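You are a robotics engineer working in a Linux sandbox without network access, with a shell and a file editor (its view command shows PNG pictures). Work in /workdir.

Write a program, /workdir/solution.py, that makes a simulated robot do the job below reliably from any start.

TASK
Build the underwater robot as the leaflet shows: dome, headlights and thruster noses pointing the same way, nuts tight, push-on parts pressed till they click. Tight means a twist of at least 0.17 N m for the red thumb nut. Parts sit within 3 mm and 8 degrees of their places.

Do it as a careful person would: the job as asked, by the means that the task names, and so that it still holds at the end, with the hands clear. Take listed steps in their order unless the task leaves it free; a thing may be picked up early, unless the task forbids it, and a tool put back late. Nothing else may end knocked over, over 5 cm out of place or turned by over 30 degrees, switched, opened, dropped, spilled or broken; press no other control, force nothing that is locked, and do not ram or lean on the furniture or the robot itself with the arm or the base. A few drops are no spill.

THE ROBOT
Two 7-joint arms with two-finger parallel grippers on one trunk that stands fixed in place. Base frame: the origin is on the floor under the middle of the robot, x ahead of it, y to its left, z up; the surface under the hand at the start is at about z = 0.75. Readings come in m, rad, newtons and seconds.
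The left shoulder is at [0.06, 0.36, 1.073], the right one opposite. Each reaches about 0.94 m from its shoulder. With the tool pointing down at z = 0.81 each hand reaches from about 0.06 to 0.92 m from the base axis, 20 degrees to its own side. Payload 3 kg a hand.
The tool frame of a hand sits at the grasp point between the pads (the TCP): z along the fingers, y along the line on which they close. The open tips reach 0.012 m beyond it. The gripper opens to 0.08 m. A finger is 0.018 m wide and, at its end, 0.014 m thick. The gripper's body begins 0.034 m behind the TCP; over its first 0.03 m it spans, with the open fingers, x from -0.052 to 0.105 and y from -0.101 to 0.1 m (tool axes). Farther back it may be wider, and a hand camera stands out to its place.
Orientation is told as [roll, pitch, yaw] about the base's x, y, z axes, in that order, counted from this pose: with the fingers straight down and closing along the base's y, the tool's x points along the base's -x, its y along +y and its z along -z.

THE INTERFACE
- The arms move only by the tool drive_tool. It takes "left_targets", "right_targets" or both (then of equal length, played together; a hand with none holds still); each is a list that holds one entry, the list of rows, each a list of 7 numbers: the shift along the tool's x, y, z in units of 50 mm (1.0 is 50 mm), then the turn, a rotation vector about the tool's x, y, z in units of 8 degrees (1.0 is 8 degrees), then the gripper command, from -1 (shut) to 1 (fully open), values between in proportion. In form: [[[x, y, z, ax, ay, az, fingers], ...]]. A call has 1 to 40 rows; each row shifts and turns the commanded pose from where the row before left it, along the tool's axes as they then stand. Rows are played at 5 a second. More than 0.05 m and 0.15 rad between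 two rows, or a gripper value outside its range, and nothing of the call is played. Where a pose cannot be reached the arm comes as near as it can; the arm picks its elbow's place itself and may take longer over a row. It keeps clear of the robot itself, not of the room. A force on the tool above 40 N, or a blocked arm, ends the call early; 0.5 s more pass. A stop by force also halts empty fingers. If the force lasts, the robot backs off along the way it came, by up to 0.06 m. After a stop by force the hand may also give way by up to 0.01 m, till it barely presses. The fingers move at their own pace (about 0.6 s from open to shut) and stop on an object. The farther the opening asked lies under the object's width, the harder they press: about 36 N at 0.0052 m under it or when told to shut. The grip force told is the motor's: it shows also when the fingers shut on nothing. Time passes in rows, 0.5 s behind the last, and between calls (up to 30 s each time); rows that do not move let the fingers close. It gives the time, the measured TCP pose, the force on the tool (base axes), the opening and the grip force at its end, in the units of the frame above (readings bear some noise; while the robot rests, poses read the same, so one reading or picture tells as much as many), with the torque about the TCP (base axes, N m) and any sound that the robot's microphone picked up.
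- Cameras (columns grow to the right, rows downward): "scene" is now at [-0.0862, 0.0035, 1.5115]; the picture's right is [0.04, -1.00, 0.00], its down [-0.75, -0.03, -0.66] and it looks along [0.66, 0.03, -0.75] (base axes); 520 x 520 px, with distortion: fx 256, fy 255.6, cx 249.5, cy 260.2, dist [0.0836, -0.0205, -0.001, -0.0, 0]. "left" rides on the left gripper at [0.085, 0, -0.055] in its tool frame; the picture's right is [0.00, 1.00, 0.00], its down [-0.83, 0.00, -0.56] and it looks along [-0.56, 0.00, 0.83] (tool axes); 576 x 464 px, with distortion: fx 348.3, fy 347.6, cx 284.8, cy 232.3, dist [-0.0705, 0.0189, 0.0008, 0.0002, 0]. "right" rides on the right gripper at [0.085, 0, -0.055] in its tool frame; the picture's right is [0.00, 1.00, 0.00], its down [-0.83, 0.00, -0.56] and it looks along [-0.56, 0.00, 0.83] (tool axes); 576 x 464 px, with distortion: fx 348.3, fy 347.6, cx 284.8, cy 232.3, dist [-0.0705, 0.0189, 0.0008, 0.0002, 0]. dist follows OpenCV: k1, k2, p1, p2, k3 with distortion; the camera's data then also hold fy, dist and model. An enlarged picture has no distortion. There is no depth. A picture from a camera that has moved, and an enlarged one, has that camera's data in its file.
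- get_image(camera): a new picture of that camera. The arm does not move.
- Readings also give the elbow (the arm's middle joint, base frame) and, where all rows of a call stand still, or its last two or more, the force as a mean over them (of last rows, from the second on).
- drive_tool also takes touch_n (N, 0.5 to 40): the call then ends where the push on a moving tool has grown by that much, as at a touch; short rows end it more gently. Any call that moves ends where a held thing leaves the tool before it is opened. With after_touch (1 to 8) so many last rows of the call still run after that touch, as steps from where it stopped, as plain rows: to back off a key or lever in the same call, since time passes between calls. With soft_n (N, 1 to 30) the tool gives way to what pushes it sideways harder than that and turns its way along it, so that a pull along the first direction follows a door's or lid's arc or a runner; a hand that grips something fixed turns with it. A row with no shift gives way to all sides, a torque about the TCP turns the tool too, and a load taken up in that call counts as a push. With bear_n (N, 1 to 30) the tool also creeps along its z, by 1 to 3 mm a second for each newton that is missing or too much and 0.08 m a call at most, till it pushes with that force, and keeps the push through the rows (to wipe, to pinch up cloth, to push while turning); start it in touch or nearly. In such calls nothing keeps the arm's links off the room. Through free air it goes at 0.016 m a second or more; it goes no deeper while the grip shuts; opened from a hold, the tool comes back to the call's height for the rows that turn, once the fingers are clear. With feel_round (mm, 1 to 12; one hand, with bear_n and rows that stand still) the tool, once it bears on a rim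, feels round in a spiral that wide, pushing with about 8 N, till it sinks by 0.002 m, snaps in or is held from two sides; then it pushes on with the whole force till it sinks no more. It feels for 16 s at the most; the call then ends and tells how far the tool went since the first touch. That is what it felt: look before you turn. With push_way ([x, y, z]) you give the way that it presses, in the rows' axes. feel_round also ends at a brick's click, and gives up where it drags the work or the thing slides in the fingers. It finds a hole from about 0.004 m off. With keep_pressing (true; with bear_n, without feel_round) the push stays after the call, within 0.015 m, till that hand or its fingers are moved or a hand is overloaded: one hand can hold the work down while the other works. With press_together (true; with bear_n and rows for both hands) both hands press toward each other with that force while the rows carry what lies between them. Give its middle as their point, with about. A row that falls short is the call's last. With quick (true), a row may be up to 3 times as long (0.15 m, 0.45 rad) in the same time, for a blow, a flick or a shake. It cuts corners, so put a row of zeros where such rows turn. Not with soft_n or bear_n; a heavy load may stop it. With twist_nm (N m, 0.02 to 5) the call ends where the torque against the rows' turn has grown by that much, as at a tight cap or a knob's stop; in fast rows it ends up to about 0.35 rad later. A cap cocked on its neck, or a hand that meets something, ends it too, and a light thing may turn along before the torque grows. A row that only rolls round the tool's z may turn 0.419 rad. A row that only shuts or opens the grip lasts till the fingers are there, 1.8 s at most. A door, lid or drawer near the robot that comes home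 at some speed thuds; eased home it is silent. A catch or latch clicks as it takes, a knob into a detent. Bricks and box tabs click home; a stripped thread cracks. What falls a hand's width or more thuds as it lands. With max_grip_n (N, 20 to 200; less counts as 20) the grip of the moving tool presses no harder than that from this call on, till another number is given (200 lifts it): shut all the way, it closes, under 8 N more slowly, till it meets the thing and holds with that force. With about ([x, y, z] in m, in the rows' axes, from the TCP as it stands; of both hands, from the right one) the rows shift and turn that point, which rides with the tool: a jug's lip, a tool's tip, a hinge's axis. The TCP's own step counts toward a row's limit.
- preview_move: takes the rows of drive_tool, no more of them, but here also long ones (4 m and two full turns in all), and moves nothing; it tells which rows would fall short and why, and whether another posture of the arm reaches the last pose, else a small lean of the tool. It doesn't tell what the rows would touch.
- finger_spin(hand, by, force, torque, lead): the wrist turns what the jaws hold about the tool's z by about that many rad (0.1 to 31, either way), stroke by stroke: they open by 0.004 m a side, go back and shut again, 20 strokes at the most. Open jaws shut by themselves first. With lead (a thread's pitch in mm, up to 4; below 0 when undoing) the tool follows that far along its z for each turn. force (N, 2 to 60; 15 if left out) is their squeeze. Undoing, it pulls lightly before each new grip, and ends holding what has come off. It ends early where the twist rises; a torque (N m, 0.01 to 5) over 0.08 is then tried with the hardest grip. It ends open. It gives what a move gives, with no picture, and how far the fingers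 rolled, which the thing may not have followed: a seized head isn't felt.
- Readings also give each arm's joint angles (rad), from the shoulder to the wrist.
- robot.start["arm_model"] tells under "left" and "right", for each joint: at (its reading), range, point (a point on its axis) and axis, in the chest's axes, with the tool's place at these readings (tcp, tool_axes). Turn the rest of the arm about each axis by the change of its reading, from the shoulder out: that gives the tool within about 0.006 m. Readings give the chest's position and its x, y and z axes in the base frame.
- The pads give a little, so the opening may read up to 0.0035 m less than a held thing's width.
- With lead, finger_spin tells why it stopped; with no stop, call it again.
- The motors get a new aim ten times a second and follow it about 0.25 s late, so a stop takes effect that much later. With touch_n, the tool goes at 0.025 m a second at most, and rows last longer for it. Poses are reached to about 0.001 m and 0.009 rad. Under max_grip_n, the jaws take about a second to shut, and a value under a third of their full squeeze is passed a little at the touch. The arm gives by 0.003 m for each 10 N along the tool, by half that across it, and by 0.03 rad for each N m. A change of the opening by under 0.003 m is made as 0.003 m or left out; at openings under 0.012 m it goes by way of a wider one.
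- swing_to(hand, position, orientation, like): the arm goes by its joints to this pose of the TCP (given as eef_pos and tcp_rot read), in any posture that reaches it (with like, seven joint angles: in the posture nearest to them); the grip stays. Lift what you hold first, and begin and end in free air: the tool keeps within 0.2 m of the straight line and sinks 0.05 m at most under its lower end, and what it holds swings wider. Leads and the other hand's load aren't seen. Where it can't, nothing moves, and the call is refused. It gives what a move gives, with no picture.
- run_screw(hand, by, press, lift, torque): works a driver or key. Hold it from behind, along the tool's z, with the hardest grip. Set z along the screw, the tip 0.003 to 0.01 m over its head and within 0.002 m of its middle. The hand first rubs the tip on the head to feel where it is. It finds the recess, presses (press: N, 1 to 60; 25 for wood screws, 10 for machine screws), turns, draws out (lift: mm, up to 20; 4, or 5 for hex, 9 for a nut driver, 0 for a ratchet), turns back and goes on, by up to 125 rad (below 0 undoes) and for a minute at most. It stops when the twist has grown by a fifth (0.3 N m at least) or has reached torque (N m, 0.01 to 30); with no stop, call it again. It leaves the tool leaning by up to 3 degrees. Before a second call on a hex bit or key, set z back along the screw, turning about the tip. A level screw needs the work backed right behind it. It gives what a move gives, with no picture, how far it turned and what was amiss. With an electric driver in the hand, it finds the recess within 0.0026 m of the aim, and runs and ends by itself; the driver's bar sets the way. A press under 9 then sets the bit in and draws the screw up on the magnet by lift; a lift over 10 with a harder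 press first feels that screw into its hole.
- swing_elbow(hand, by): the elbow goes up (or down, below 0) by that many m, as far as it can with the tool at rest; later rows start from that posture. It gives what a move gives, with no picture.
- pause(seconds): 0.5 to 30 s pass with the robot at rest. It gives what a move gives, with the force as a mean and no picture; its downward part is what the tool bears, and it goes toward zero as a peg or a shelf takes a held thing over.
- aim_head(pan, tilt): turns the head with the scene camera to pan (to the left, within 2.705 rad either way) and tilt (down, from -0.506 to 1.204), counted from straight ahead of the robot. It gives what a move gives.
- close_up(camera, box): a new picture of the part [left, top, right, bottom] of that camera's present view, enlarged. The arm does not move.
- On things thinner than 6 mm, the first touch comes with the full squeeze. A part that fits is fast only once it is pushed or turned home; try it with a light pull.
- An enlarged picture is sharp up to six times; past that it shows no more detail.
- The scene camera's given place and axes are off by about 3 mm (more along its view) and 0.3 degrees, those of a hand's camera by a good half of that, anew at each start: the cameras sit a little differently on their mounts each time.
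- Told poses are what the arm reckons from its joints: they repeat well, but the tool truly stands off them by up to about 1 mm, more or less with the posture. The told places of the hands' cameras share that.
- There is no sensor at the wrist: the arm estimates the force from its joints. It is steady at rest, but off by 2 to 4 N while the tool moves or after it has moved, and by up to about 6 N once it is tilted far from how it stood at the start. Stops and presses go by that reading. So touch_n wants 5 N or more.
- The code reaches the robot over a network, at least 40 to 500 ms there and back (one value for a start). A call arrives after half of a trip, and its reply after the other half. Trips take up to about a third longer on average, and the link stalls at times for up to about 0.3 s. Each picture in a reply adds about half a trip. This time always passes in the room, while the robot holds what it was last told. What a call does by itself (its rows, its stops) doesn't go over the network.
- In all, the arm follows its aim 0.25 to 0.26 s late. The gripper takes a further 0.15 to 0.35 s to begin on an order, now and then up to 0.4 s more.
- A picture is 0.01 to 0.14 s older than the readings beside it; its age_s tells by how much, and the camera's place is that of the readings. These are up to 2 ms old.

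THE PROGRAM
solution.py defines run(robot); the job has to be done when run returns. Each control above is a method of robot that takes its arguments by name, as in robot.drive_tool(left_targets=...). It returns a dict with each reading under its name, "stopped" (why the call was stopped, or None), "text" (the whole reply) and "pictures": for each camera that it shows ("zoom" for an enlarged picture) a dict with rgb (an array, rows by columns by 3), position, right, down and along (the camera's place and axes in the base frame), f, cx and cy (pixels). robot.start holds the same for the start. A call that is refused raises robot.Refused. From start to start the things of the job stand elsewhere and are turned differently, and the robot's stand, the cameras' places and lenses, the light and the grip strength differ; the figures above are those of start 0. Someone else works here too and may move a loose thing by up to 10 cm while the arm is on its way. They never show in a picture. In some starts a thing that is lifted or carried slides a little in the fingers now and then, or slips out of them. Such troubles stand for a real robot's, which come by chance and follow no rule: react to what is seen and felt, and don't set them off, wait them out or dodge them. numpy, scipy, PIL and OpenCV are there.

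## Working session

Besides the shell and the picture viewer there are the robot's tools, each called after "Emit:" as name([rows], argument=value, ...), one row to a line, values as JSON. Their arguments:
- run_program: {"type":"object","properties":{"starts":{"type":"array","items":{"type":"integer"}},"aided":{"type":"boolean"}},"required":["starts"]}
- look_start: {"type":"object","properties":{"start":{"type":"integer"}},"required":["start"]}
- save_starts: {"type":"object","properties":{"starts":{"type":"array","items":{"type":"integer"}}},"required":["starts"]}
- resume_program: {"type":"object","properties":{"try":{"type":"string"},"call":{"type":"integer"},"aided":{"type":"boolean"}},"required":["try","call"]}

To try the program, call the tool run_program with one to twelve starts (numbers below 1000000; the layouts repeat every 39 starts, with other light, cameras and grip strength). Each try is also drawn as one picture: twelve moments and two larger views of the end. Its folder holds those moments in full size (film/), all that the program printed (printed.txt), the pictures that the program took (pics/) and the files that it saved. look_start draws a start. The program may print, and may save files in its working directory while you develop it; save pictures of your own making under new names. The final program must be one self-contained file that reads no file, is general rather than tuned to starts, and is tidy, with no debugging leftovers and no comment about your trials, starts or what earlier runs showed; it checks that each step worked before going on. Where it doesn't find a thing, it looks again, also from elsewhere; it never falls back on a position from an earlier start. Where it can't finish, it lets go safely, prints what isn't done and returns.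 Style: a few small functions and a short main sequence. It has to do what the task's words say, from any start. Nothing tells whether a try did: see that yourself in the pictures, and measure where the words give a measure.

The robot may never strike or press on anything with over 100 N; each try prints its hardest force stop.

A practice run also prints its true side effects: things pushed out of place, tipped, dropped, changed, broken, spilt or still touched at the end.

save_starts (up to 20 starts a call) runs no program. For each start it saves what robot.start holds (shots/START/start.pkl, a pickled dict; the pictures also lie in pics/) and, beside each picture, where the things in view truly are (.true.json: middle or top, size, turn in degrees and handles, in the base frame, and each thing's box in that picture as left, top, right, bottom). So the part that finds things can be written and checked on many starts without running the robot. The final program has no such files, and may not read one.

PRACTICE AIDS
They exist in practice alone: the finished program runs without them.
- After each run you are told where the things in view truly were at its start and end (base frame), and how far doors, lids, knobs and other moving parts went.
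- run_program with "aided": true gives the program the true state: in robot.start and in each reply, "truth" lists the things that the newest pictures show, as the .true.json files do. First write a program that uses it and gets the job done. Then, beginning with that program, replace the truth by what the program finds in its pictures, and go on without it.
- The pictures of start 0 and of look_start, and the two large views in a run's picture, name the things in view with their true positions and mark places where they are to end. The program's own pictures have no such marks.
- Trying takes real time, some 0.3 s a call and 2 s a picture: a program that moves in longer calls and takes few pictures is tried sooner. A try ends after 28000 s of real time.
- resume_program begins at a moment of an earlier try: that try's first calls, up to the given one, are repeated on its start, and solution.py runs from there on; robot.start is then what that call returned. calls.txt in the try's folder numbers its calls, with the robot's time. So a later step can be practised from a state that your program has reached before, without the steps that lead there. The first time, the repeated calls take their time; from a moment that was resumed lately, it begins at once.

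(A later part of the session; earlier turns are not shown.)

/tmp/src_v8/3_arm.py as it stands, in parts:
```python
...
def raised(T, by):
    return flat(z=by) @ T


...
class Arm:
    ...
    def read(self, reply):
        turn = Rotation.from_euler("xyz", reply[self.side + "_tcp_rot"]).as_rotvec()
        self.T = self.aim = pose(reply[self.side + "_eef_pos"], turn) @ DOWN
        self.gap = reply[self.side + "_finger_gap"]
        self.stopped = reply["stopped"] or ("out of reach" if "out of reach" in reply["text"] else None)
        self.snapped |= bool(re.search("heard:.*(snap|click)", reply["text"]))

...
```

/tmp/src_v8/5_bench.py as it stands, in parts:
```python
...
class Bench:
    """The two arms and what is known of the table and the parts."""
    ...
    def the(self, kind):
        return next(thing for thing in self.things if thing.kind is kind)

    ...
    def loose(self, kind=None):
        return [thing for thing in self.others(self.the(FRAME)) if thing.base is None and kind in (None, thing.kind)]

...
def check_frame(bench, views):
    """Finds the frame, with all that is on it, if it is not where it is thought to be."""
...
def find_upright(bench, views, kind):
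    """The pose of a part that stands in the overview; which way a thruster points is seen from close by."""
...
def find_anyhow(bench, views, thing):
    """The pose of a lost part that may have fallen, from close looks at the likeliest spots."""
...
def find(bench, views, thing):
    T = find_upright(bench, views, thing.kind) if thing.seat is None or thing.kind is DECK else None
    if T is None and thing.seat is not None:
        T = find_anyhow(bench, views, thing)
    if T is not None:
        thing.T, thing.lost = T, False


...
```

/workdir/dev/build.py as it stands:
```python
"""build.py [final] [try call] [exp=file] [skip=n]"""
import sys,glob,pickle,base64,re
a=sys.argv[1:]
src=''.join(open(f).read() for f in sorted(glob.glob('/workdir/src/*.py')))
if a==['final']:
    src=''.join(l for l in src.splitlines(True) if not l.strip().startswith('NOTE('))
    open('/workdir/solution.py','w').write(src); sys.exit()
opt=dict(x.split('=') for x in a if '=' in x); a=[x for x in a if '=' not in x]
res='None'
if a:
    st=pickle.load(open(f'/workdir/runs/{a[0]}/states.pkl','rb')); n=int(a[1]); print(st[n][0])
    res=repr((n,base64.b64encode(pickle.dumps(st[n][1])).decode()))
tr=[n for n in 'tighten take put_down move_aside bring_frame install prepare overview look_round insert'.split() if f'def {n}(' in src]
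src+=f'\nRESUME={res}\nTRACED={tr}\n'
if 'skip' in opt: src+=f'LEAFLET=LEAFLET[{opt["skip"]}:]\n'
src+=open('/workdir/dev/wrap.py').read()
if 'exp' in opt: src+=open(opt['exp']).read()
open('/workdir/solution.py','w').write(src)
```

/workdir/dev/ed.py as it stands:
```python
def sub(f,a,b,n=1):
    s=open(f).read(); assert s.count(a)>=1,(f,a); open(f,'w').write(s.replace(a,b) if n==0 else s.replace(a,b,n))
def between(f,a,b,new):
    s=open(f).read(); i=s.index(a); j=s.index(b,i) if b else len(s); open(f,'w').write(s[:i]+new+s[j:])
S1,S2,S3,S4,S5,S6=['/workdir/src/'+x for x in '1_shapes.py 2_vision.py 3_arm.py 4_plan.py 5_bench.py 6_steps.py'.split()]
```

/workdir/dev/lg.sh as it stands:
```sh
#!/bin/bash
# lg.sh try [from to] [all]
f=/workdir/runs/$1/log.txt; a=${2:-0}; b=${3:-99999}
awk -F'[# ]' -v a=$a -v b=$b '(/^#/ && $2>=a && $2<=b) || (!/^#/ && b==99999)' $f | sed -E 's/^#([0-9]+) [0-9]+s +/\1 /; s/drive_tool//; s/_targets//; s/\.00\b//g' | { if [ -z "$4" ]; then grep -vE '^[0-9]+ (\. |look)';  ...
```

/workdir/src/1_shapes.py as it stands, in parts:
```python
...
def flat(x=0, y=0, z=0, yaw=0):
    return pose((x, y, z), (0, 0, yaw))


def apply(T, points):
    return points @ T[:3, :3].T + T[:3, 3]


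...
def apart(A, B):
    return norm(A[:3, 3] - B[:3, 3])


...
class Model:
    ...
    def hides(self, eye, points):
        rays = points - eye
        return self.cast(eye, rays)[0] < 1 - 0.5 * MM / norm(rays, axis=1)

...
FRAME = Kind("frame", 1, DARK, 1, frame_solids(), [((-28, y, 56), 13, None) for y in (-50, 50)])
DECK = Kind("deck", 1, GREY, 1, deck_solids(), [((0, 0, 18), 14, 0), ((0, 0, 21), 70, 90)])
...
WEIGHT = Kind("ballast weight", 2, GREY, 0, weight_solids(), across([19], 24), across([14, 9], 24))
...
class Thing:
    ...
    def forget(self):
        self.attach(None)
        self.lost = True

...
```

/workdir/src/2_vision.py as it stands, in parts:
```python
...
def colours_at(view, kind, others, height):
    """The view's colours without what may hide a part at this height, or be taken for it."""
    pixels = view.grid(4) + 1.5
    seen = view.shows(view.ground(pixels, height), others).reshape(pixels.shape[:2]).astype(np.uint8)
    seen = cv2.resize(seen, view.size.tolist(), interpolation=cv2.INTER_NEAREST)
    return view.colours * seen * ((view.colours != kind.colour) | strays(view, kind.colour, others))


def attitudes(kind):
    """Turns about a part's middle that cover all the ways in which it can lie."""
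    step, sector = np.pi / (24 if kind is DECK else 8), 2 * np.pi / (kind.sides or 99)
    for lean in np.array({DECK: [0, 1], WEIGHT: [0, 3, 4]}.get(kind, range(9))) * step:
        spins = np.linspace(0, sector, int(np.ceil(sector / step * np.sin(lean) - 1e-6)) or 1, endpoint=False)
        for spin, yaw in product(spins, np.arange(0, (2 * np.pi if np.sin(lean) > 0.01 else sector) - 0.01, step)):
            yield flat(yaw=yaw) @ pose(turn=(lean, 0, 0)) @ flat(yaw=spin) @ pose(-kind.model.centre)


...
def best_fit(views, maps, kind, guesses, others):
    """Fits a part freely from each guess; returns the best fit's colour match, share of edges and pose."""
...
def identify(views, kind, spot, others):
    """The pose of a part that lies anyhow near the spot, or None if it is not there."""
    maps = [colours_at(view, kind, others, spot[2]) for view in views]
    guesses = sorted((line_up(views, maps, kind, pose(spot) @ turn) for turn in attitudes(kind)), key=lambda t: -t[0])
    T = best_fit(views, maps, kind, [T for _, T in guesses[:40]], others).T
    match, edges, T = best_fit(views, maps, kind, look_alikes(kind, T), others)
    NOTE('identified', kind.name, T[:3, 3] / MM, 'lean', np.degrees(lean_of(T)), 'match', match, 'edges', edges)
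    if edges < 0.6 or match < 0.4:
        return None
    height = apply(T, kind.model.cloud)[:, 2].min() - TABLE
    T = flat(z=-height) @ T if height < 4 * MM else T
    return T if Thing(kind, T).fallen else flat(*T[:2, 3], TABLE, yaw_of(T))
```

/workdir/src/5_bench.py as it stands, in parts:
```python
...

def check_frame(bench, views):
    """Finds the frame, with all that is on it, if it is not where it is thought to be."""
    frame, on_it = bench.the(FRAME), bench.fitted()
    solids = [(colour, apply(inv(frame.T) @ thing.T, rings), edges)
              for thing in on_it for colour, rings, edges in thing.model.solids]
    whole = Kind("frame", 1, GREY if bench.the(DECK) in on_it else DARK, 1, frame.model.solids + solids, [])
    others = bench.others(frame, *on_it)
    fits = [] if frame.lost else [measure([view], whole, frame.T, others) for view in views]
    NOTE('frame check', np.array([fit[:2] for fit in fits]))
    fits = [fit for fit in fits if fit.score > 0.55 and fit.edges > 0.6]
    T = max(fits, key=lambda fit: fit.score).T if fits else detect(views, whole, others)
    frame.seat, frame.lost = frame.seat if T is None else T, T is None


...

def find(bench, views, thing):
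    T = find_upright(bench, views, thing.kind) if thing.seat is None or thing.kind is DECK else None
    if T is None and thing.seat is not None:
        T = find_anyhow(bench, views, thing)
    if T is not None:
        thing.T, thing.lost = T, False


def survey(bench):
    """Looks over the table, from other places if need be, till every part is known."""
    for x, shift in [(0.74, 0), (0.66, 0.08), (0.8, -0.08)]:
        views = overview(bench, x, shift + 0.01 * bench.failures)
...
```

```bash
cd /workdir && python3 - <<'E'
exec(open('/workdir/dev/ed.py').read())
sub(S2,'np.pi / (24 if kind is DECK else 8)','np.pi / (16 if kind is DECK else 8)')
sub(S2,'{DECK: [0, 1], WEIGHT','{DECK: [0, 1, 2, 3], WEIGHT')
sub(S5,'''def find(bench, views, thing):
    T = find_upright(bench, views, thing.kind) if thing.seat is None or thing.kind is DECK else None
    if T is None and thing.seat is not None:
        T = find_anyhow(bench, views, thing)
    if T is not None:
        thing.T, thing.lost = T, False
''','''def find(bench, views, thing):
    T = find_upright(bench, views, thing.kind) if thing.seat is None else find_anyhow(bench, views, thing)
    if T is not None:
        thing.T, thing.lost = T, False


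def frame_is_covered(bench):
    """Whether the deck may have come down askew on the frame, which it then hides."""
    deck = bench.the(DECK)
    return deck.seat is not None and deck.fallen and apart(deck.T, raised(bench.the(FRAME).T, 0.1)) < 0.2
''')
sub(S5,'''        check_frame(bench, views)
        for view''','''        if not frame_is_covered(bench):
            check_frame(bench, views)
        for view''')
E
cat > /tmp/e1.py <<'E'
_B0=Bench.__init__
def _init2(self, robot):
    _B0(self, robot)
    for t in self.loose():
        if t.kind is not DECK: t.seat, t.lost = None, True
    d=self.the(DECK); d.T=DECK_AT; d.forget()
Bench.__init__=_init2
DECK_AT=flat(0.619,0.059,0.826,-1.57)
LEAFLET=LEAFLET[8:9]
prepare=lambda bench: True
E
python3 dev/build.py 033_start21 339 exp=/tmp/e1.py
```

```text
install
```

Emit:
resume_program(try="032_start21", call=611)

```text
start 21: the program ran to its end; ended at 1880 s after 100 calls; force stops 0; side effects: none; picture: runs/035_start21/film.png
truly, at the start (base frame, m): vehicle frame middle [0.815, 0.063, 0.794], turned -99.0 degrees; pressure hull middle [0.903, -0.156, 0.779], turned -89.0 degrees; vehicle deck middle [0.862, 0.373, 0.767], turned -73.0 degrees; ballast weight middle [0.828, -0.1, 0.764], turned -76.0 degrees; ballast weight middle [0.827, -0.164, 0.764], turned -64.0 degrees; battery pack middle [0.818, -0.308, 0.768], turned -98.0 degrees; thruster middle [0.616, -0.036, 0.774], turned -91.0 degrees; headlight middle [0.761, -0.156, 0.769], turned -118.0 degrees; red thumb nut middle [0.596, 0.013, 0.757], turned -58.0 degrees; propeller middle [0.676, -0.22, 0.759], turned -108.0 degrees; propeller guard middle [0.665, 0.157, 0.764], turned -73.0 degrees; float middle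 [0.713, 0.233, 0.766], turned -93.0 degrees; float middle [0.596, 0.262, 0.766], turned -94.0 degrees; thruster middle [0.602, -0.117, 0.774], turned -99.0 degrees; headlight middle [0.606, -0.22, 0.769], turned -87.0 degrees; red thumb nut middle [0.691, -0.094, 0.757], turned -89.0 degrees
truly, at the end (base frame, m): vehicle frame middle [0.619, 0.059, 0.794], turned -90.0 degrees; pressure hull middle [0.624, 0.033, 0.793], turned -90.0 degrees; vehicle deck middle [0.619, 0.059, 0.843], turned -90.0 degrees; ballast weight middle [0.575, 0.037, 0.778], turned -31.0 degrees; ballast weight middle [0.665, 0.037, 0.778], turned 26.0 degrees; battery pack middle [0.619, 0.14, 0.782], turned -90.0 degrees; thruster middle [0.664, 0.131, 0.789], turned -90.0 degrees; headlight middle [0.664, -0.019, 0.783], turned -90.0 degrees; red thumb nut middle [0.657, -0.313, 0.757], turned -58.0 degrees; propeller middle [0.676, -0.22, 0.759], turned -108.0 degrees; propeller guard middle [0.669, 0.315, 0.764], turned -73.0 degrees; float middle [0.713, 0.233, 0.766], turned -93.0 degrees; float middle [0.596, 0.262, 0.766], turned -94.0 degrees; thruster middle [0.574, 0.132, 0.789], turned -91.0 degrees; headlight middle [0.574, -0.018, 0.783], turned -90.0 degrees; red thumb nut middle [0.626, -0.358, 0.757], turned -89.0 degrees
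```

```bash
cd /workdir && W=190 dev/lg.sh 035_start21 | grep -v "nose\|mount" | head -60
```

```text
339 > overview
355 spot [615 60 758] 0.50
355 > look_round
365 spot [620 60 758] 0.49
365 fits [0.45 0.91 1 0.45 0.91 1 0.45 0.91 1 0.46 0.90 0.99]
365 fits [0.46 0.91 1 0.33 0.69 0.47 0.20 0.48 -0.02 0.18 0.46 -0.05]
365 identified deck [616.88 61.34 836.55] lean 5.52 match 0.46 edges 0.91
365 > move_aside deck@[616.88 61.34 836.55]-89.99 lean 6
365 > take deck@[616.88 61.34 836.55]-89.99 lean 6 right cost 0.8 tilt 6 w 14 to [805 -225 750] lean 0
370 seen deck [616.64 60.32 836.55] moved [-0.24 -1.03 0] -0.16 score 0.65 0.88
373 > put_down deck@[616.64 60.32 836.55]-90.15 right cost 0.8 tilt 6 w 14 to [805 -225 750] lean 0
376 fit deck moved [-0.07 0.15 0.22] [0.01 -0 0.10] share 0.88
376 fit deck moved [0.56 0.47 0.88] [-0 -0.18 -0.05] share 0.97
376 held deck [0.56 0.47 0.88] [-0 -0.18 -0.05] share 0.97
382 seen deck [804.61 -225.47 750] moved [-0.39 -0.47 0] 0.06 score 0.96 0.96
382 > install deck[0 0]
385 fit frame moved [2.03 -0.20 0.14] [0 -0 0.75] share 0.90
385 refit frame [-0.24 -2.02 0.14] 0.75 share 0.90 532
385 > take deck@[804.61 -225.47 750]-119.94 right cost 0.6 tilt 7 w 14 to [619.17 60.29 825.43] lean 0
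388 seen deck [804.96 -225.56 750] moved [0.35 -0.10 0] 0.01 score 0.94 0.96
391 > insert deck@[804.96 -225.56 750]-119.93 frame@[618.93 58.27 749.56]-90.38
392 TROUBLE the right arm was stopped on its way: stopped in row 5 (right hand): the held thing left the tool; the commanded pose is now the measured one
392 > overview
406 frame check [0.74 0.82 0.49 0.83 0.67 0.79 0.40 0.77]
406 spot [820 -180 758] 1.01
406 > look_round
417 spot [820 -185 758] 1
417 fits [0.88 0.95 1 0.88 0.93 1 0.88 0.93 1 0.88 0.93 1]
417 fits [0.88 0.93 1 0.80 0.94 0.47 0.80 0.94 0.47 0.63 0.69 0.44]
417 identified deck [805.02 -227.43 750.41] lean 0.12 match 0.88 edges 0.93
417 > install deck[0 0]
420 fit frame moved [-0.05 -0.82 0.20] [0 0 -0.06] share 0.91
420 refit frame [-0.82 0.05 0.20] -0.06 share 0.91 887
420 > take deck@[805.02 -227.43 750]-120.11 right cost 1.0 tilt 0 w 70 to [620.22 59.52 825.56] lean 0
423 seen deck [806.18 -226.66 750] moved [1.17 0.77 0] 0.06 score 0.90 0.73
426 > insert deck@[806.18 -226.66 750]-120.06 frame@[619.40 59.58 749.77]-90.29
429 fit frame moved [0.32 0.01 0.60] [0 0 0.03] share 0.94
429 refit frame [0.01 -0.32 0.60] 0.03 share 0.94 267
429 fit deck moved [-0.15 -0.20 0.09] [-0 -0 -0.09] share 0.69
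429 fit deck moved [-0.16 -0.03 1.32] [0.13 -0 -0.04] share 0.94
429 held deck [-0.16 -0.03 1.32] [0.13 -0 -0.04] share 0.94
432 insert deck off [-0.71 -0.09 0.66]
435 > install deck[0 0]
437 fit deck moved [-0.28 -0 0.67] [0 0 -0.11] share 0.89
437 refit deck [-0 0.28 0.67] -0.11 share 0.89 611
437 fit deck moved [0.06 -0 -0.03] [0.03 0.11 -0.04] share 0.88
437 verify deck [0.06 -0 -0.03] [0.03 0.11 -0.04] 0.88
439 cpu 361.10
```

```bash
cd /workdir && sed -i 's/^DECK_AT=.*/DECK_AT=flat(0.81,0.30,0.86,-1.3)/' /tmp/e1.py && python3 dev/build.py 033_start21 339 exp=/tmp/e1.py
```

```text
install
```

Emit:
resume_program(try="032_start21", call=503)

```text
start 21: the program ran to its end; ended at 1558 s after 87 calls; force stops 0; side effects: none; picture: runs/036_start21/film.png
truly, at the start (base frame, m): vehicle frame middle [0.815, 0.063, 0.794], turned -99.0 degrees; pressure hull middle [0.903, -0.156, 0.779], turned -89.0 degrees; vehicle deck middle [0.862, 0.373, 0.767], turned -73.0 degrees; ballast weight middle [0.828, -0.1, 0.764], turned -76.0 degrees; ballast weight middle [0.827, -0.164, 0.764], turned -64.0 degrees; battery pack middle [0.818, -0.308, 0.768], turned -98.0 degrees; thruster middle [0.616, -0.036, 0.774], turned -91.0 degrees; headlight middle [0.761, -0.156, 0.769], turned -118.0 degrees; red thumb nut middle [0.596, 0.013, 0.757], turned -58.0 degrees; propeller middle [0.676, -0.22, 0.759], turned -108.0 degrees; propeller guard middle [0.665, 0.157, 0.764], turned -73.0 degrees; float middle [0.713, 0.233, 0.766], turned -93.0 degrees; float middle [0.596, 0.262, 0.766], turned -94.0 degrees; thruster middle [0.602, -0.117, 0.774], turned -99.0 degrees; headlight middle [0.606, -0.22, 0.769], turned -87.0 degrees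; red thumb nut middle [0.691, -0.094, 0.757], turned -89.0 degrees
truly, at the end (base frame, m): vehicle frame middle [0.619, 0.059, 0.794], turned -90.0 degrees; pressure hull middle [0.624, 0.033, 0.793], turned -90.0 degrees; vehicle deck middle [0.619, 0.059, 0.843], turned -91.0 degrees; ballast weight middle [0.575, 0.037, 0.778], turned -31.0 degrees; red thumb nut middle [0.657, -0.313, 0.757], turned -58.0 degrees; propeller middle [0.676, -0.22, 0.759], turned -108.0 degrees; propeller guard middle [0.669, 0.315, 0.764], turned -73.0 degrees; float middle [0.713, 0.233, 0.766], turned -93.0 degrees; float middle [0.596, 0.262, 0.766], turned -94.0 degrees; thruster middle [0.574, 0.132, 0.789], turned -91.0 degrees; headlight middle [0.574, -0.018, 0.783], turned -90.0 degrees; red thumb nut middle [0.626, -0.358, 0.757], turned -89.0 degrees; propeller middle [0.593, -0.296, 0.759], turned -126.0 degrees; propeller guard middle [0.685, -0.373, 0.764], turned -126.0 degrees; float middle [0.72, 0.396, 0.766], turned -78.0 degrees; float middle [0.598, 0.5, 0.766], turned -119.0 degrees
```

```bash
cd /workdir && W=190 dev/lg.sh 036_start21 | grep -v "nose\|mount\| fit " | head -40; python3 - <<'E'
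exec(open('/workdir/dev/ed.py').read())
sub(S2,'''    T = best_fit(views, maps, kind, [T for _, T in guesses[:40]], others).T
''','''    T = best_fit(views, maps, kind, [T for _, T in guesses[:40]], others).T
    maps = [colours_at(view, kind, others, apply(T, kind.model.centre)[2]) for view in views]
''')
E
grep -h "identified" runs/0{27,28,29,30,31,33}_*/log.txt | sed -E 's/.*identified //' | sort | awk '{print}' | cut -c1-110 | awk '{k=$1; if ($(NF-2)<0.7 || $NF<0.75) print}'
```

```text
339 > overview
355 frame check [0.71 0.82 0.50 0.82 0.68 0.82 0.43 0.77]
355 spot [815 315 758] 0.85
355 > look_round
365 spot [815 320 758] 1.05
365 fits [0.89 0.91 1 0.89 0.91 1 0.89 0.91 1 0.89 0.91 0.99]
365 fits [0.89 0.90 1 0.78 0.91 0.48 0.78 0.91 0.48 0.64 0.68 0.44]
365 identified deck [819.05 318.42 766.82] lean 14.26 match 0.89 edges 0.90
365 > move_aside deck@[819.05 318.42 767.02]-77.34 lean 14
365 > take deck@[819.05 318.42 767.02]-77.34 lean 14 left cost 1.1 tilt 6 w 70 to [820 480 750] lean 0
368 seen deck [819.39 317.83 767.02] moved [0.34 -0.59 -0] -0.03 score 0.96 0.91
371 > put_down deck@[819.39 317.83 767.02]-77.38 left cost 1.1 tilt 6 w 70 to [820 480 750] lean 0
374 held deck [-0.19 -0.03 -0.05] [-0 0 -0.03] share 0.92
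378 > overview
394 frame check [0.72 0.82 0.50 0.81 0.68 0.81 0.40 0.80]
394 seen beacon [741.17 -106.18 750] moved [-1.26 2.84 -0] -0 score 0.79 0.90
394 spot [815 490 758] 0.97
394 > look_round
404 spot [815 490 758] 1.07
404 fits [0.92 0.93 1 0.91 0.94 1 0.91 0.93 1 0.92 0.93 0.99]
404 fits [0.92 0.93 1 0.81 0.97 0.51 0.81 0.97 0.51 0.63 0.69 0.45]
404 identified deck [820.58 480.32 749.37] lean 0.11 match 0.92 edges 0.93
404 > install deck[0 0]
407 refit frame [-0.94 0.32 -0.43] 0.02 share 0.87 921
407 > take deck@[820.58 480.32 750]-77.49 left cost 0.5 tilt 0 w 70 to [620.24 59.47 825.43] lean 0
410 seen deck [820.51 480.22 750] moved [-0.07 -0.10 -0] -0.01 score 0.97 0.95
413 > insert deck@[820.51 480.22 750]-77.49 frame@[619.30 59.79 749]-90.28
416 refit frame [0.03 0.17 0.24] -0.09 share 0.92 281
416 held deck [-0.25 0.06 -0.10] [0 -0 0.02] share 0.91
419 insert deck off [-0.05 0.32 0.76]
422 > install deck[0 0]
424 refit deck [0.21 -0.39 0.86] -0.25 share 0.89 646
424 verify deck [-0.02 -0.02 0.04] [-0.17 -0.01 -0.01] 0.87
426 cpu 338
ballast weight [831.01 -111.57 748.57] lean 0.61 match 0.65 edges 0.80
ballast weight [863.13 -58.16 750.15] lean 0.53 match 0.75 edges 0.74
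headlight [674.38 569.01 748.54] lean 0.89 match 0.66 edges 0.83
headlight [718.37 -434.96 749.31] lean 1.10 match 0.69 edges 0.86
headlight [719.63 553.46 748.42] lean 0.19 match 0.66 edges 0.88
headlight [748.31 1.21 759.91] lean 89.57 match 0.68 edges 0.88
headlight [748.90 1.17 760.02] lean 89.67 match 0.67 edges 0.88
thruster [810.46 -245.39 758.87] lean 72.73 match 0.64 edges 0.87
```

```bash
cd /workdir && python3 dev/build.py && python3 -c "import solution" && rm -rf /tmp/src_v9 && cp -r src /tmp/src_v9
```

```text
(no output)
```

Emit:
run_program(starts=[21,54,118,120,121,122,92,80,60,65,68,124])

```text
start 21: the program ran to its end; ended at 2031 s after 787 calls; force stops 0; side effects: none; picture: runs/037_start21/film.png
truly, at the start (base frame, m): vehicle frame middle [0.815, 0.063, 0.794], turned -99.0 degrees; pressure hull middle [0.903, -0.156, 0.779], turned -89.0 degrees; vehicle deck middle [0.862, 0.373, 0.767], turned -73.0 degrees; ballast weight middle [0.828, -0.1, 0.764], turned -76.0 degrees; ballast weight middle [0.827, -0.164, 0.764], turned -64.0 degrees; battery pack middle [0.818, -0.308, 0.768], turned -98.0 degrees; thruster middle [0.616, -0.036, 0.774], turned -91.0 degrees; headlight middle [0.761, -0.156, 0.769], turned -118.0 degrees; red thumb nut middle [0.596, 0.013, 0.757], turned -58.0 degrees; propeller middle [0.676, -0.22, 0.759], turned -108.0 degrees; propeller guard middle [0.665, 0.157, 0.764], turned -73.0 degrees; float middle [0.713, 0.233, 0.766], turned -93.0 degrees; float middle [0.596, 0.262, 0.766], turned -94.0 degrees; thruster middle [0.602, -0.117, 0.774], turned -99.0 degrees; headlight middle [0.606, -0.22, 0.769], turned -87.0 degrees; red thumb nut middle [0.691, -0.094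, 0.757], turned -89.0 degrees
truly, at the end (base frame, m): vehicle frame middle [0.617, 0.06, 0.794], turned -90.0 degrees; vehicle deck middle [0.617, 0.061, 0.843], turned -90.0 degrees; ballast weight middle [0.573, 0.038, 0.778], turned -23.0 degrees; red thumb nut middle [0.567, 0.088, 0.838], turned -11.0 degrees; propeller guard middle [0.662, 0.039, 0.845], turned -90.0 degrees; float middle [0.661, 0.141, 0.847], turned 0.0 degrees; float middle [0.573, 0.141, 0.847], turned 0.0 degrees; thruster middle [0.572, 0.133, 0.789], turned -90.0 degrees; headlight middle [0.572, -0.017, 0.783], turned -90.0 degrees; red thumb nut middle [0.667, 0.088, 0.838], turned -103.0 degrees; propeller middle [0.572, 0.036, 0.844], turned -89.0 degrees; propeller guard middle [0.572, 0.039, 0.845], turned -149.0 degrees; float middle [0.661, -0.019, 0.847], turned 180.0 degrees; float middle [0.573, -0.019, 0.847], turned -90.0 degrees; beacon middle [0.617, 0.141, 0.855], turned -62.0 degrees

start 54: the program ran to its end; ended at 1465 s after 653 calls; force stops 0; side effects: none; picture: runs/037_start54/film.png
truly, at the start (base frame, m): vehicle frame middle [0.783, 0.063, 0.794], turned -85.0 degrees; pressure hull middle [0.866, -0.171, 0.779], turned -84.0 degrees; vehicle deck middle [0.867, 0.381, 0.767], turned -120.0 degrees; ballast weight middle [0.783, -0.083, 0.764], turned -80.0 degrees; ballast weight middle [0.801, -0.171, 0.764], turned -87.0 degrees; battery pack middle [0.833, -0.319, 0.768], turned -98.0 degrees; thruster middle [0.725, -0.094, 0.774], turned -106.0 degrees; headlight middle [0.731, -0.246, 0.769], turned -91.0 degrees; red thumb nut middle [0.588, 0.012, 0.757], turned -111.0 degrees; propeller middle [0.639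, -0.226, 0.759], turned -102.0 degrees; propeller guard middle [0.663, 0.183, 0.764], turned -90.0 degrees; float middle [0.624, 0.252, 0.766], turned -76.0 degrees; float middle [0.696, 0.312, 0.766], turned -76.0 degrees; thruster middle [0.703, -0.169, 0.774], turned -84.0 degrees; headlight middle [0.788, -0.274, 0.769], turned -86.0 degrees; red thumb nut middle [0.614, -0.163, 0.757], turned -85.0 degrees
truly, at the end (base frame, m): vehicle frame middle [0.621, 0.059, 0.794], turned -90.0 degrees; vehicle deck middle [0.621, 0.059, 0.843], turned -90.0 degrees; ballast weight middle [0.577, 0.036, 0.778], turned -72.0 degrees; thruster middle [0.576, 0.131, 0.789], turned -90.0 degrees; headlight middle [0.667, -0.019, 0.783], turned -90.0 degrees; red thumb nut middle [0.571, 0.086, 0.838], turned -94.0 degrees; propeller guard middle [0.666, 0.037, 0.845], turned -90.0 degrees; float middle [0.665, -0.021, 0.847], turned -89.0 degrees; float middle [0.577, -0.021, 0.847], turned -90.0 degrees; headlight middle [0.577, -0.019, 0.783], turned -90.0 degrees; red thumb nut middle [0.671, 0.087, 0.838], turned -104.0 degrees; propeller middle [0.576, 0.034, 0.844], turned -93.0 degrees; propeller guard middle [0.576, 0.037, 0.845], turned -150.0 degrees; float middle [0.665, 0.139, 0.847], turned 0.0 degrees; float middle [0.577, 0.139, 0.847], turned 0.0 degrees; beacon middle [0.621, 0.139, 0.855], turned -43.0 degrees

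start 118: the program ran to its end; ended at 2125 s after 838 calls; force stops 0; side effects: none; picture: runs/037_start118/film.png
truly, at the start (base frame, m): vehicle frame middle [0.783, 0.077, 0.794], turned -89.0 degrees; pressure hull middle [0.911, -0.199, 0.779], turned -66.0 degrees; vehicle deck middle [0.816, 0.356, 0.767], turned -94.0 degrees; ballast weight middle [0.776, -0.068, 0.764], turned -103.0 degrees; ballast weight middle [0.795, -0.14, 0.764], turned -96.0 degrees; battery pack middle [0.796, -0.293, 0.768], turned -107.0 degrees; thruster middle [0.666, 0.005, 0.774], turned -127.0 degrees; headlight middle [0.714, -0.222, 0.769], turned -125.0 degrees; red thumb nut middle [0.658, -0.082, 0.757], turned -75.0 degrees; propeller middle [0.704, -0.15, 0.759], turned -81.0 degrees; propeller guard middle [0.616, 0.165, 0.764], turned -110.0 degrees; float middle [0.684, 0.243, 0.766], turned -88.0 degrees; float middle [0.598, 0.293, 0.766], turned -105.0 degrees; thruster middle [0.6, -0.138, 0.774], turned -85.0 degrees; headlight middle [0.599, -0.228, 0.769], turned -90.0 degrees; red thumb nut middle [0.718, -0.073, 0.757], turned -116.0 degrees
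truly, at the end (base frame, m): vehicle frame middle [0.641, 0.042, 0.794], turned -80.0 degrees; pressure hull middle [0.646, 0.016, 0.792], turned -80.0 degrees; vehicle deck middle [0.641, 0.041, 0.843], turned -80.0 degrees; ballast weight middle [0.601, 0.011, 0.778], turned -57.0 degrees; thruster middle [0.584, 0.105, 0.789], turned -80.0 degrees; headlight middle [0.699, -0.026, 0.783], turned -79.0 degrees; red thumb nut middle [0.587, 0.06, 0.838], turned -52.0 degrees; propeller middle [0.601, 0.009, 0.844], turned -81.0 degrees; propeller guard middle [0.601, 0.012, 0.845], turned -79.0 degrees; float middle [0.699, -0.029, 0.847], turned -80.0 degrees; float middle [0.583, 0.112, 0.847], turned 9.0 degrees; headlight middle [0.611, -0.043, 0.783], turned -80.0 degrees; red thumb nut middle [0.685, 0.078, 0.838], turned -122.0 degrees; propeller middle [0.689, 0.025, 0.844], turned -84.0 degrees; propeller guard middle [0.689, 0.028, 0.845], turned -80.0 degrees; float middle [0.612, -0.045, 0.847], turned -170.0 degrees

start 120: the program ran to its end; ended at 2230 s after 768 calls; force stops 0; side effects: none; picture: runs/037_start120/film.png
truly, at the start (base frame, m): vehicle frame middle [0.797, 0.072, 0.794], turned -96.0 degrees; pressure hull middle [0.87, -0.196, 0.779], turned -70.0 degrees; vehicle deck middle [0.913, 0.335, 0.767], turned -90.0 degrees; ballast weight middle [0.764, -0.098, 0.764], turned -86.0 degrees; ballast weight middle [0.771, -0.165, 0.764], turned -105.0 degrees; battery pack middle [0.822, -0.341, 0.768], turned -84.0 degrees; thruster middle [0.71, -0.1, 0.774], turned -116.0 degrees; headlight middle [0.744, -0.26, 0.769], turned -104.0 degrees; red thumb nut middle [0.625, -0.092, 0.757],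 turned -79.0 degrees; propeller middle [0.67, -0.223, 0.759], turned -82.0 degrees; propeller guard middle [0.669, 0.173, 0.764], turned -112.0 degrees; float middle [0.788, 0.264, 0.766], turned -52.0 degrees; float middle [0.778, 0.371, 0.766], turned -61.0 degrees; thruster middle [0.713, -0.165, 0.774], turned -104.0 degrees; headlight middle [0.745, -0.311, 0.769], turned -123.0 degrees; red thumb nut middle [0.609, -0.138, 0.757], turned -80.0 degrees
truly, at the end (base frame, m): vehicle frame middle [0.645, 0.039, 0.794], turned -91.0 degrees; pressure hull middle [0.645, 0.012, 0.792], turned -91.0 degrees; vehicle deck middle [0.646, 0.039, 0.843], turned -91.0 degrees; ballast weight middle [0.6, 0.017, 0.778], turned 162.0 degrees; thruster middle [0.601, 0.112, 0.789], turned -92.0 degrees; headlight middle [0.598, -0.037, 0.783], turned -91.0 degrees; red thumb nut middle [0.695, 0.066, 0.838], turned -111.0 degrees; propeller guard middle [0.6, 0.018, 0.845], turned 148.0 degrees; float middle [0.603, 0.12, 0.847], turned -91.0 degrees; float middle [0.691, 0.118, 0.847], turned -91.0 degrees; headlight middle [0.688, -0.039, 0.783], turned -91.0 degrees; red thumb nut middle [0.595, 0.068, 0.838], turned -66.0 degrees; propeller middle [0.6, 0.015, 0.844], turned -91.0 degrees; propeller guard middle [0.69, 0.016, 0.845], turned -91.0 degrees; float middle [0.6, -0.04, 0.847], turned 179.0 degrees; float middle [0.688, -0.042, 0.847], turned 179.0 degrees

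start 121: the program ran to its end; ended at 2848 s after 1027 calls; force stops 0; side effects: none; picture: runs/037_start121/film.png
truly, at the start (base frame, m): vehicle frame middle [0.778, 0.056, 0.794], turned -91.0 degrees; pressure hull middle [0.857, -0.168, 0.779], turned -94.0 degrees; vehicle deck middle [0.833, 0.362, 0.767], turned -90.0 degrees; ballast weight middle [0.878, -0.007, 0.764], turned -122.0 degrees; ballast weight middle [0.775, -0.094, 0.764], turned -71.0 degrees; battery pack middle [0.904, -0.292, 0.768], turned -79.0 degrees; thruster middle [0.594, -0.018, 0.774], turned -125.0 degrees; headlight middle [0.814, -0.279, 0.769], turned -80.0 degrees; red thumb nut middle [0.613, -0.089, 0.757], turned -115.0 degrees; propeller middle [0.753, -0.223, 0.759], turned -109.0 degrees; propeller guard middle [0.668, 0.159, 0.764], turned -98.0 degrees; float middle [0.635, 0.234, 0.766], turned -110.0 degrees; float middle [0.712, 0.244, 0.766], turned -103.0 degrees; thruster middle [0.777, -0.169, 0.774], turned -80.0 degrees; headlight middle [0.759, -0.285, 0.769], turned -113.0 degrees; red thumb nut middle [0.704, -0.179, 0.757], turned -104.0 degrees
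truly, at the end (base frame, m): vehicle frame middle [0.622, 0.059, 0.794], turned -90.0 degrees; vehicle deck middle [0.622, 0.059, 0.843], turned -90.0 degrees; ballast weight middle [0.577, 0.036, 0.778], turned -108.0 degrees; thruster middle [0.577, 0.131, 0.789], turned -91.0 degrees; headlight middle [0.576, -0.018, 0.783], turned -91.0 degrees; red thumb nut middle [0.572, 0.087, 0.838], turned -116.0 degrees; propeller guard middle [0.667, 0.037, 0.845], turned -90.0 degrees; float middle [0.578, -0.021, 0.847], turned -90.0 degrees; float middle [0.578, 0.139, 0.847], turned 0.0 degrees; headlight middle [0.666, -0.019, 0.783], turned -91.0 degrees; red thumb nut middle [0.672, 0.086, 0.838], turned -131.0 degrees; propeller middle [0.579, 0.038, 0.844], turned 27.0 degrees; propeller guard middle [0.577, 0.037, 0.845], turned -89.0 degrees; float middle [0.666, -0.021, 0.847], turned 180.0 degrees; float middle [0.666, 0.139, 0.847], turned -90.0 degrees; beacon middle [0.622, 0.139, 0.855], turned -69.0 degrees

start 122: the program ran to its end; ended at 2232 s after 838 calls; force stops 0; side effects: none; picture: runs/037_start122/film.png
truly, at the start (base frame, m): vehicle frame middle [0.824, 0.088, 0.794], turned -95.0 degrees; pressure hull middle [0.874, -0.141, 0.779], turned -94.0 degrees; vehicle deck middle [0.909, 0.357, 0.767], turned -68.0 degrees; ballast weight middle [0.795, -0.088, 0.764], turned -65.0 degrees; ballast weight middle [0.771, -0.155, 0.764], turned -128.0 degrees; battery pack middle [0.854, -0.305, 0.768], turned -76.0 degrees; thruster middle [0.593, -0.071, 0.774], turned -124.0 degrees; headlight middle [0.803, -0.278, 0.769], turned -102.0 degrees; red thumb nut middle [0.702, 0.026, 0.757], turned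 -122.0 degrees; propeller middle [0.593, -0.184, 0.759], turned -103.0 degrees; propeller guard middle [0.629, 0.147, 0.764], turned -97.0 degrees; float middle [0.656, 0.235, 0.766], turned -90.0 degrees; float middle [0.682, 0.321, 0.766], turned -115.0 degrees; thruster middle [0.716, -0.084, 0.774], turned -68.0 degrees; headlight middle [0.798, -0.329, 0.769], turned -108.0 degrees; red thumb nut middle [0.749, -0.212, 0.757], turned -129.0 degrees
truly, at the end (base frame, m): vehicle frame middle [0.657, 0.001, 0.794], turned -89.0 degrees; pressure hull middle [0.658, -0.025, 0.792], turned -88.0 degrees; vehicle deck middle [0.657, 0.001, 0.843], turned -89.0 degrees; ballast weight middle [0.613, -0.022, 0.778], turned 11.0 degrees; thruster middle [0.611, 0.073, 0.789], turned -90.0 degrees; headlight middle [0.614, -0.077, 0.783], turned -88.0 degrees; red thumb nut middle [0.707, 0.031, 0.838], turned -151.0 degrees; propeller guard middle [0.612, -0.022, 0.845], turned -88.0 degrees; float middle [0.703, -0.078, 0.847], turned -89.0 degrees; float middle [0.611, 0.08, 0.847], turned 2.0 degrees; headlight middle [0.704, -0.075, 0.783], turned -89.0 degrees; red thumb nut middle [0.607, 0.028, 0.838], turned -104.0 degrees; propeller middle [0.612, -0.025, 0.844], turned -89.0 degrees; propeller guard middle [0.702, -0.02, 0.845], turned -29.0 degrees; float middle [0.615, -0.08, 0.847], turned -178.0 degrees; float middle [0.699, 0.082, 0.847], turned -88.0 degrees

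start 92: the program ran to its end; ended at 2148 s after 792 calls; force stops 0; side effects: none; picture: runs/037_start92/film.png
truly, at the start (base frame, m): vehicle frame middle [0.804, 0.09, 0.794], turned -85.0 degrees; pressure hull middle [0.917, -0.12, 0.779], turned -89.0 degrees; vehicle deck middle [0.848, 0.345, 0.767], turned -78.0 degrees; ballast weight middle [0.668, -0.009, 0.764], turned -80.0 degrees; ballast weight middle [0.787, -0.073, 0.764], turned -105.0 degrees; battery pack middle [0.805, -0.29, 0.768], turned -75.0 degrees; thruster middle [0.591, -0.021, 0.774], turned -112.0 degrees; headlight middle [0.705, -0.226, 0.769], turned -118.0 degrees; red thumb nut middle [0.764, -0.157, 0.757], turned -73.0 degrees; propeller middle [0.694, -0.166, 0.759], turned -74.0 degrees; propeller guard middle [0.674, 0.166, 0.764], turned -59.0 degrees; float middle [0.656, 0.25, 0.766], turned -85.0 degrees; float middle [0.577, 0.248, 0.766], turned -89.0 degrees; thruster middle [0.59, -0.152, 0.774], turned -61.0 degrees; headlight middle [0.781, -0.349, 0.769], turned -127.0 degrees; red thumb nut middle [0.695, -0.107, 0.757], turned -105.0 degrees
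truly, at the end (base frame, m): vehicle frame middle [0.623, 0.06, 0.794], turned -89.0 degrees; vehicle deck middle [0.623, 0.06, 0.843], turned -89.0 degrees; ballast weight middle [0.579, 0.037, 0.778], turned -64.0 degrees; thruster middle [0.576, 0.132, 0.789], turned -88.0 degrees; headlight middle [0.579, -0.018, 0.783], turned -88.0 degrees; red thumb nut middle [0.672, 0.089, 0.838], turned -103.0 degrees; propeller guard middle [0.669, 0.038, 0.845], turned -29.0 degrees; float middle [0.666, 0.14, 0.847], turned 1.0 degrees; float middle [0.578, 0.139, 0.847], turned 1.0 degrees; headlight middle [0.67, -0.016, 0.783], turned -88.0 degrees; red thumb nut middle [0.572, 0.087, 0.838], turned -149.0 degrees; propeller middle [0.579, 0.034, 0.844], turned -92.0 degrees; propeller guard middle [0.579, 0.037, 0.845], turned -95.0 degrees; float middle [0.581, -0.021, 0.847], turned -89.0 degrees; float middle [0.669, -0.02, 0.847], turned -179.0 degrees; beacon middle [0.622, 0.14, 0.855], turned -49.0 degrees

start 80: the program ran to its end; ended at 2092 s after 757 calls; force stops 0; side effects: none; picture: runs/037_start80/film.png
truly, at the start (base frame, m): vehicle frame middle [0.752, 0.096, 0.794], turned -91.0 degrees; pressure hull middle [0.889, -0.068, 0.779], turned -69.0 degrees; vehicle deck middle [0.838, 0.392, 0.767], turned -107.0 degrees; ballast weight middle [0.719, -0.055, 0.764], turned -76.0 degrees; ballast weight middle [0.772, -0.17, 0.764], turned -96.0 degrees; battery pack middle [0.791, -0.326, 0.768], turned -106.0 degrees; thruster middle [0.775, -0.109, 0.774], turned -115.0 degrees; headlight middle [0.72, -0.174, 0.769], turned -70.0 degrees; red thumb nut middle [0.634, -0.089, 0.757], turned -97.0 degrees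; propeller middle [0.665, -0.221, 0.759], turned -83.0 degrees; propeller guard middle [0.609, 0.184, 0.764], turned -96.0 degrees; float middle [0.641, 0.256, 0.766], turned -92.0 degrees; float middle [0.669, 0.334, 0.766], turned -77.0 degrees; thruster middle [0.831, -0.194, 0.774], turned -97.0 degrees; headlight middle [0.587, -0.287, 0.769], turned -83.0 degrees; red thumb nut middle [0.659, -0.15, 0.757], turned -93.0 degrees
truly, at the end (base frame, m): vehicle frame middle [0.641, 0.045, 0.794], turned -89.0 degrees; pressure hull middle [0.642, 0.019, 0.792], turned -89.0 degrees; vehicle deck middle [0.642, 0.046, 0.843], turned -89.0 degrees; ballast weight middle [0.597, 0.023, 0.778], turned -64.0 degrees; thruster middle [0.595, 0.117, 0.789], turned -90.0 degrees; headlight middle [0.597, -0.033, 0.783], turned -89.0 degrees; red thumb nut middle [0.691, 0.074, 0.838], turned 103.0 degrees; propeller middle [0.598, 0.021, 0.844], turned -86.0 degrees; propeller guard middle [0.597, 0.023, 0.845], turned -87.0 degrees; float middle [0.599, -0.035, 0.847], turned -89.0 degrees; float middle [0.687, -0.034, 0.847], turned -90.0 degrees; headlight middle [0.687, -0.032, 0.783], turned -89.0 degrees; red thumb nut middle [0.591, 0.073, 0.838], turned -80.0 degrees; propeller guard middle [0.687, 0.024, 0.845], turned -149.0 degrees; float middle [0.685, 0.126, 0.847], turned -89.0 degrees; float middle [0.597, 0.125, 0.847], turned 0.0 degrees

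start 60: the program ran to its end; ended at 1660 s after 694 calls; force stops 0; side effects: none; picture: runs/037_start60/film.png
truly, at the start (base frame, m): vehicle frame middle [0.815, 0.063, 0.794], turned -99.0 degrees; pressure hull middle [0.903, -0.156, 0.779], turned -89.0 degrees; vehicle deck middle [0.862, 0.373, 0.767], turned -73.0 degrees; ballast weight middle [0.828, -0.1, 0.764], turned -76.0 degrees; ballast weight middle [0.827, -0.164, 0.764], turned -64.0 degrees; battery pack middle [0.818, -0.308, 0.768], turned -98.0 degrees; thruster middle [0.616, -0.036, 0.774], turned -91.0 degrees; headlight middle [0.761, -0.156, 0.769], turned -118.0 degrees; red thumb nut middle [0.596, 0.013, 0.757], turned -58.0 degrees; propeller middle [0.676, -0.22, 0.759], turned -108.0 degrees; propeller guard middle [0.665, 0.157, 0.764], turned -73.0 degrees; float middle [0.713, 0.233, 0.766], turned -93.0 degrees; float middle [0.596, 0.262, 0.766], turned -94.0 degrees; thruster middle [0.602, -0.117, 0.774], turned -99.0 degrees; headlight middle [0.606, -0.22, 0.769], turned -87.0 degrees; red thumb nut middle [0.691, -0.094, 0.757], turned -89.0 degrees
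truly, at the end (base frame, m): vehicle frame middle [0.618, 0.059, 0.794], turned -90.0 degrees; vehicle deck middle [0.617, 0.059, 0.843], turned -90.0 degrees; ballast weight middle [0.573, 0.037, 0.778], turned -31.0 degrees; headlight middle [0.572, -0.018, 0.783], turned -90.0 degrees; red thumb nut middle [0.568, 0.088, 0.838], turned -44.0 degrees; propeller middle [0.662, 0.034, 0.844], turned -92.0 degrees; propeller guard middle [0.662, 0.037, 0.845], turned -91.0 degrees; float middle [0.573, -0.021, 0.847], turned -90.0 degrees; float middle [0.574, 0.139, 0.847], turned -1.0 degrees; thruster middle [0.573, 0.132, 0.789], turned -91.0 degrees; headlight middle [0.662, -0.018, 0.783], turned -90.0 degrees; red thumb nut middle [0.668, 0.087, 0.838], turned -84.0 degrees; propeller middle [0.572, 0.035, 0.844], turned -97.0 degrees; propeller guard middle [0.572, 0.037, 0.845], turned -150.0 degrees; float middle [0.661, -0.021, 0.847], turned -91.0 degrees; float middle [0.662, 0.139, 0.847], turned 0.0 degrees

start 65: the program ran to its end; ended at 1562 s after 681 calls; force stops 0; side effects: none; picture: runs/037_start65/film.png
truly, at the start (base frame, m): vehicle frame middle [0.796, 0.068, 0.794], turned -79.0 degrees; pressure hull middle [0.863, -0.213, 0.779], turned -96.0 degrees; vehicle deck middle [0.845, 0.353, 0.767], turned -84.0 degrees; ballast weight middle [0.794, -0.105, 0.764], turned -94.0 degrees; ballast weight middle [0.798, -0.175, 0.764], turned -81.0 degrees; battery pack middle [0.789, -0.29, 0.768], turned -102.0 degrees; thruster middle [0.662, -0.02, 0.774], turned -69.0 degrees; headlight middle [0.738, -0.257, 0.769], turned -93.0 degrees; red thumb nut middle [0.743, -0.086, 0.757], turned -80.0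 degrees; propeller middle [0.594, -0.172, 0.759], turned -101.0 degrees; propeller guard middle [0.623, 0.198, 0.764], turned -74.0 degrees; float middle [0.697, 0.238, 0.766], turned -71.0 degrees; float middle [0.676, 0.321, 0.766], turned -87.0 degrees; thruster middle [0.698, -0.134, 0.774], turned -87.0 degrees; headlight middle [0.582, -0.263, 0.769], turned -73.0 degrees; red thumb nut middle [0.589, -0.11, 0.757], turned -103.0 degrees
truly, at the end (base frame, m): vehicle frame middle [0.621, 0.064, 0.794], turned -86.0 degrees; vehicle deck middle [0.621, 0.063, 0.843], turned -86.0 degrees; ballast weight middle [0.579, 0.039, 0.778], turned -17.0 degrees; thruster middle [0.572, 0.134, 0.789], turned -87.0 degrees; headlight middle [0.582, -0.016, 0.783], turned -87.0 degrees; red thumb nut middle [0.669, 0.096, 0.838], turned -149.0 degrees; propeller middle [0.668, 0.042, 0.844], turned -89.0 degrees; propeller guard middle [0.668, 0.044, 0.845], turned -146.0 degrees; float middle [0.572, 0.14, 0.847], turned 4.0 degrees; float middle [0.66, 0.146, 0.847], turned 4.0 degrees; headlight middle [0.671, -0.01, 0.783], turned -86.0 degrees; red thumb nut middle [0.57, 0.089, 0.838], turned -104.0 degrees; propeller middle [0.578, 0.036, 0.844], turned -85.0 degrees; propeller guard middle [0.578, 0.038, 0.845], turned -146.0 degrees; float middle [0.583, -0.019, 0.847], turned -176.0 degrees; float middle [0.671, -0.014, 0.847], turned -176.0 degrees

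start 68: the program ran to its end; ended at 1566 s after 676 calls; force stops 0; side effects: none; picture: runs/037_start68/film.png
truly, at the start (base frame, m): vehicle frame middle [0.803, 0.087, 0.794], turned -92.0 degrees; pressure hull middle [0.854, -0.161, 0.779], turned -79.0 degrees; vehicle deck middle [0.869, 0.377, 0.767], turned -84.0 degrees; ballast weight middle [0.787, -0.078, 0.764], turned -97.0 degrees; ballast weight middle [0.774, -0.133, 0.764], turned -82.0 degrees; battery pack middle [0.821, -0.321, 0.768], turned -94.0 degrees; thruster middle [0.675, -0.028, 0.774], turned -57.0 degrees; headlight middle [0.59, -0.175, 0.769], turned -111.0 degrees; red thumb nut middle [0.739, -0.08, 0.757], turned -64.0 degrees; propeller middle [0.65, -0.138, 0.759], turned -96.0 degrees; propeller guard middle [0.654, 0.15, 0.764], turned -105.0 degrees; float middle [0.65, 0.232, 0.766], turned -53.0 degrees; float middle [0.718, 0.33, 0.766], turned -67.0 degrees; thruster middle [0.716, -0.151, 0.774], turned -84.0 degrees; headlight middle [0.714, -0.216, 0.769], turned -114.0 degrees; red thumb nut middle [0.59, -0.1, 0.757], turned -95.0 degrees
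truly, at the end (base frame, m): vehicle frame middle [0.621, 0.059, 0.794], turned -89.0 degrees; vehicle deck middle [0.62, 0.06, 0.843], turned -89.0 degrees; ballast weight middle [0.577, 0.036, 0.778], turned -5.0 degrees; headlight middle [0.668, -0.017, 0.783], turned -88.0 degrees; red thumb nut middle [0.67, 0.088, 0.838], turned -35.0 degrees; propeller guard middle [0.576, 0.037, 0.845], turned 91.0 degrees; float middle [0.575, 0.139, 0.847], turned 2.0 degrees; float middle [0.578, -0.021, 0.847], turned -178.0 degrees; thruster middle [0.574, 0.131, 0.789], turned -88.0 degrees; headlight middle [0.578, -0.019, 0.783], turned -89.0 degrees; red thumb nut middle [0.57, 0.086, 0.838], turned -80.0 degrees; propeller middle [0.576, 0.034, 0.844], turned -90.0 degrees; propeller guard middle [0.666, 0.039, 0.845], turned 31.0 degrees; float middle [0.663, 0.141, 0.847], turned -89.0 degrees; float middle [0.666, -0.019, 0.847], turned -179.0 degrees; beacon middle [0.619, 0.14, 0.855], turned -4.0 degrees

start 124: the program ran to its end; ended at 1836 s after 744 calls; force stops 0; side effects: none; picture: runs/037_start124/film.png
truly, at the start (base frame, m): vehicle frame middle [0.824, 0.085, 0.794], turned -96.0 degrees; pressure hull middle [0.85, -0.154, 0.779], turned -82.0 degrees; vehicle deck middle [0.829, 0.368, 0.767], turned -93.0 degrees; ballast weight middle [0.712, -0.04, 0.764], turned -86.0 degrees; ballast weight middle [0.771, -0.103, 0.764], turned -70.0 degrees; battery pack middle [0.803, -0.285, 0.768], turned -115.0 degrees; thruster middle [0.656, -0.027, 0.774], turned -102.0 degrees; headlight middle [0.582, -0.132, 0.769], turned -99.0 degrees; red thumb nut middle [0.592, -0.015, 0.757], turned -118.0 degrees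; propeller middle [0.594, -0.204, 0.759], turned -73.0 degrees; propeller guard middle [0.694, 0.171, 0.764], turned -86.0 degrees; float middle [0.653, 0.247, 0.766], turned -83.0 degrees; float middle [0.665, 0.328, 0.766], turned -114.0 degrees; thruster middle [0.765, -0.156, 0.774], turned -70.0 degrees; headlight middle [0.699, -0.345, 0.769], turned -86.0 degrees; red thumb nut middle [0.768, -0.217, 0.757], turned -120.0 degrees
truly, at the end (base frame, m): vehicle frame middle [0.641, 0.039, 0.794], turned -89.0 degrees; pressure hull middle [0.642, 0.013, 0.792], turned -89.0 degrees; vehicle deck middle [0.641, 0.038, 0.843], turned -89.0 degrees; ballast weight middle [0.597, 0.015, 0.778], turned -39.0 degrees; thruster middle [0.594, 0.11, 0.789], turned -89.0 degrees; headlight middle [0.598, -0.04, 0.783], turned -88.0 degrees; red thumb nut middle [0.591, 0.066, 0.838], turned -149.0 degrees; propeller middle [0.596, 0.012, 0.844], turned -93.0 degrees; propeller guard middle [0.596, 0.015, 0.845], turned 151.0 degrees; float middle [0.595, 0.117, 0.847], turned 1.0 degrees; float middle [0.683, 0.119, 0.847], turned 1.0 degrees; headlight middle [0.688, -0.037, 0.783], turned -88.0 degrees; red thumb nut middle [0.691, 0.068, 0.838], turned -144.0 degrees; propeller guard middle [0.686, 0.017, 0.845], turned -29.0 degrees; float middle [0.599, -0.043, 0.847], turned -178.0 degrees; float middle [0.687, -0.041, 0.847], turned -89.0 degrees
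```

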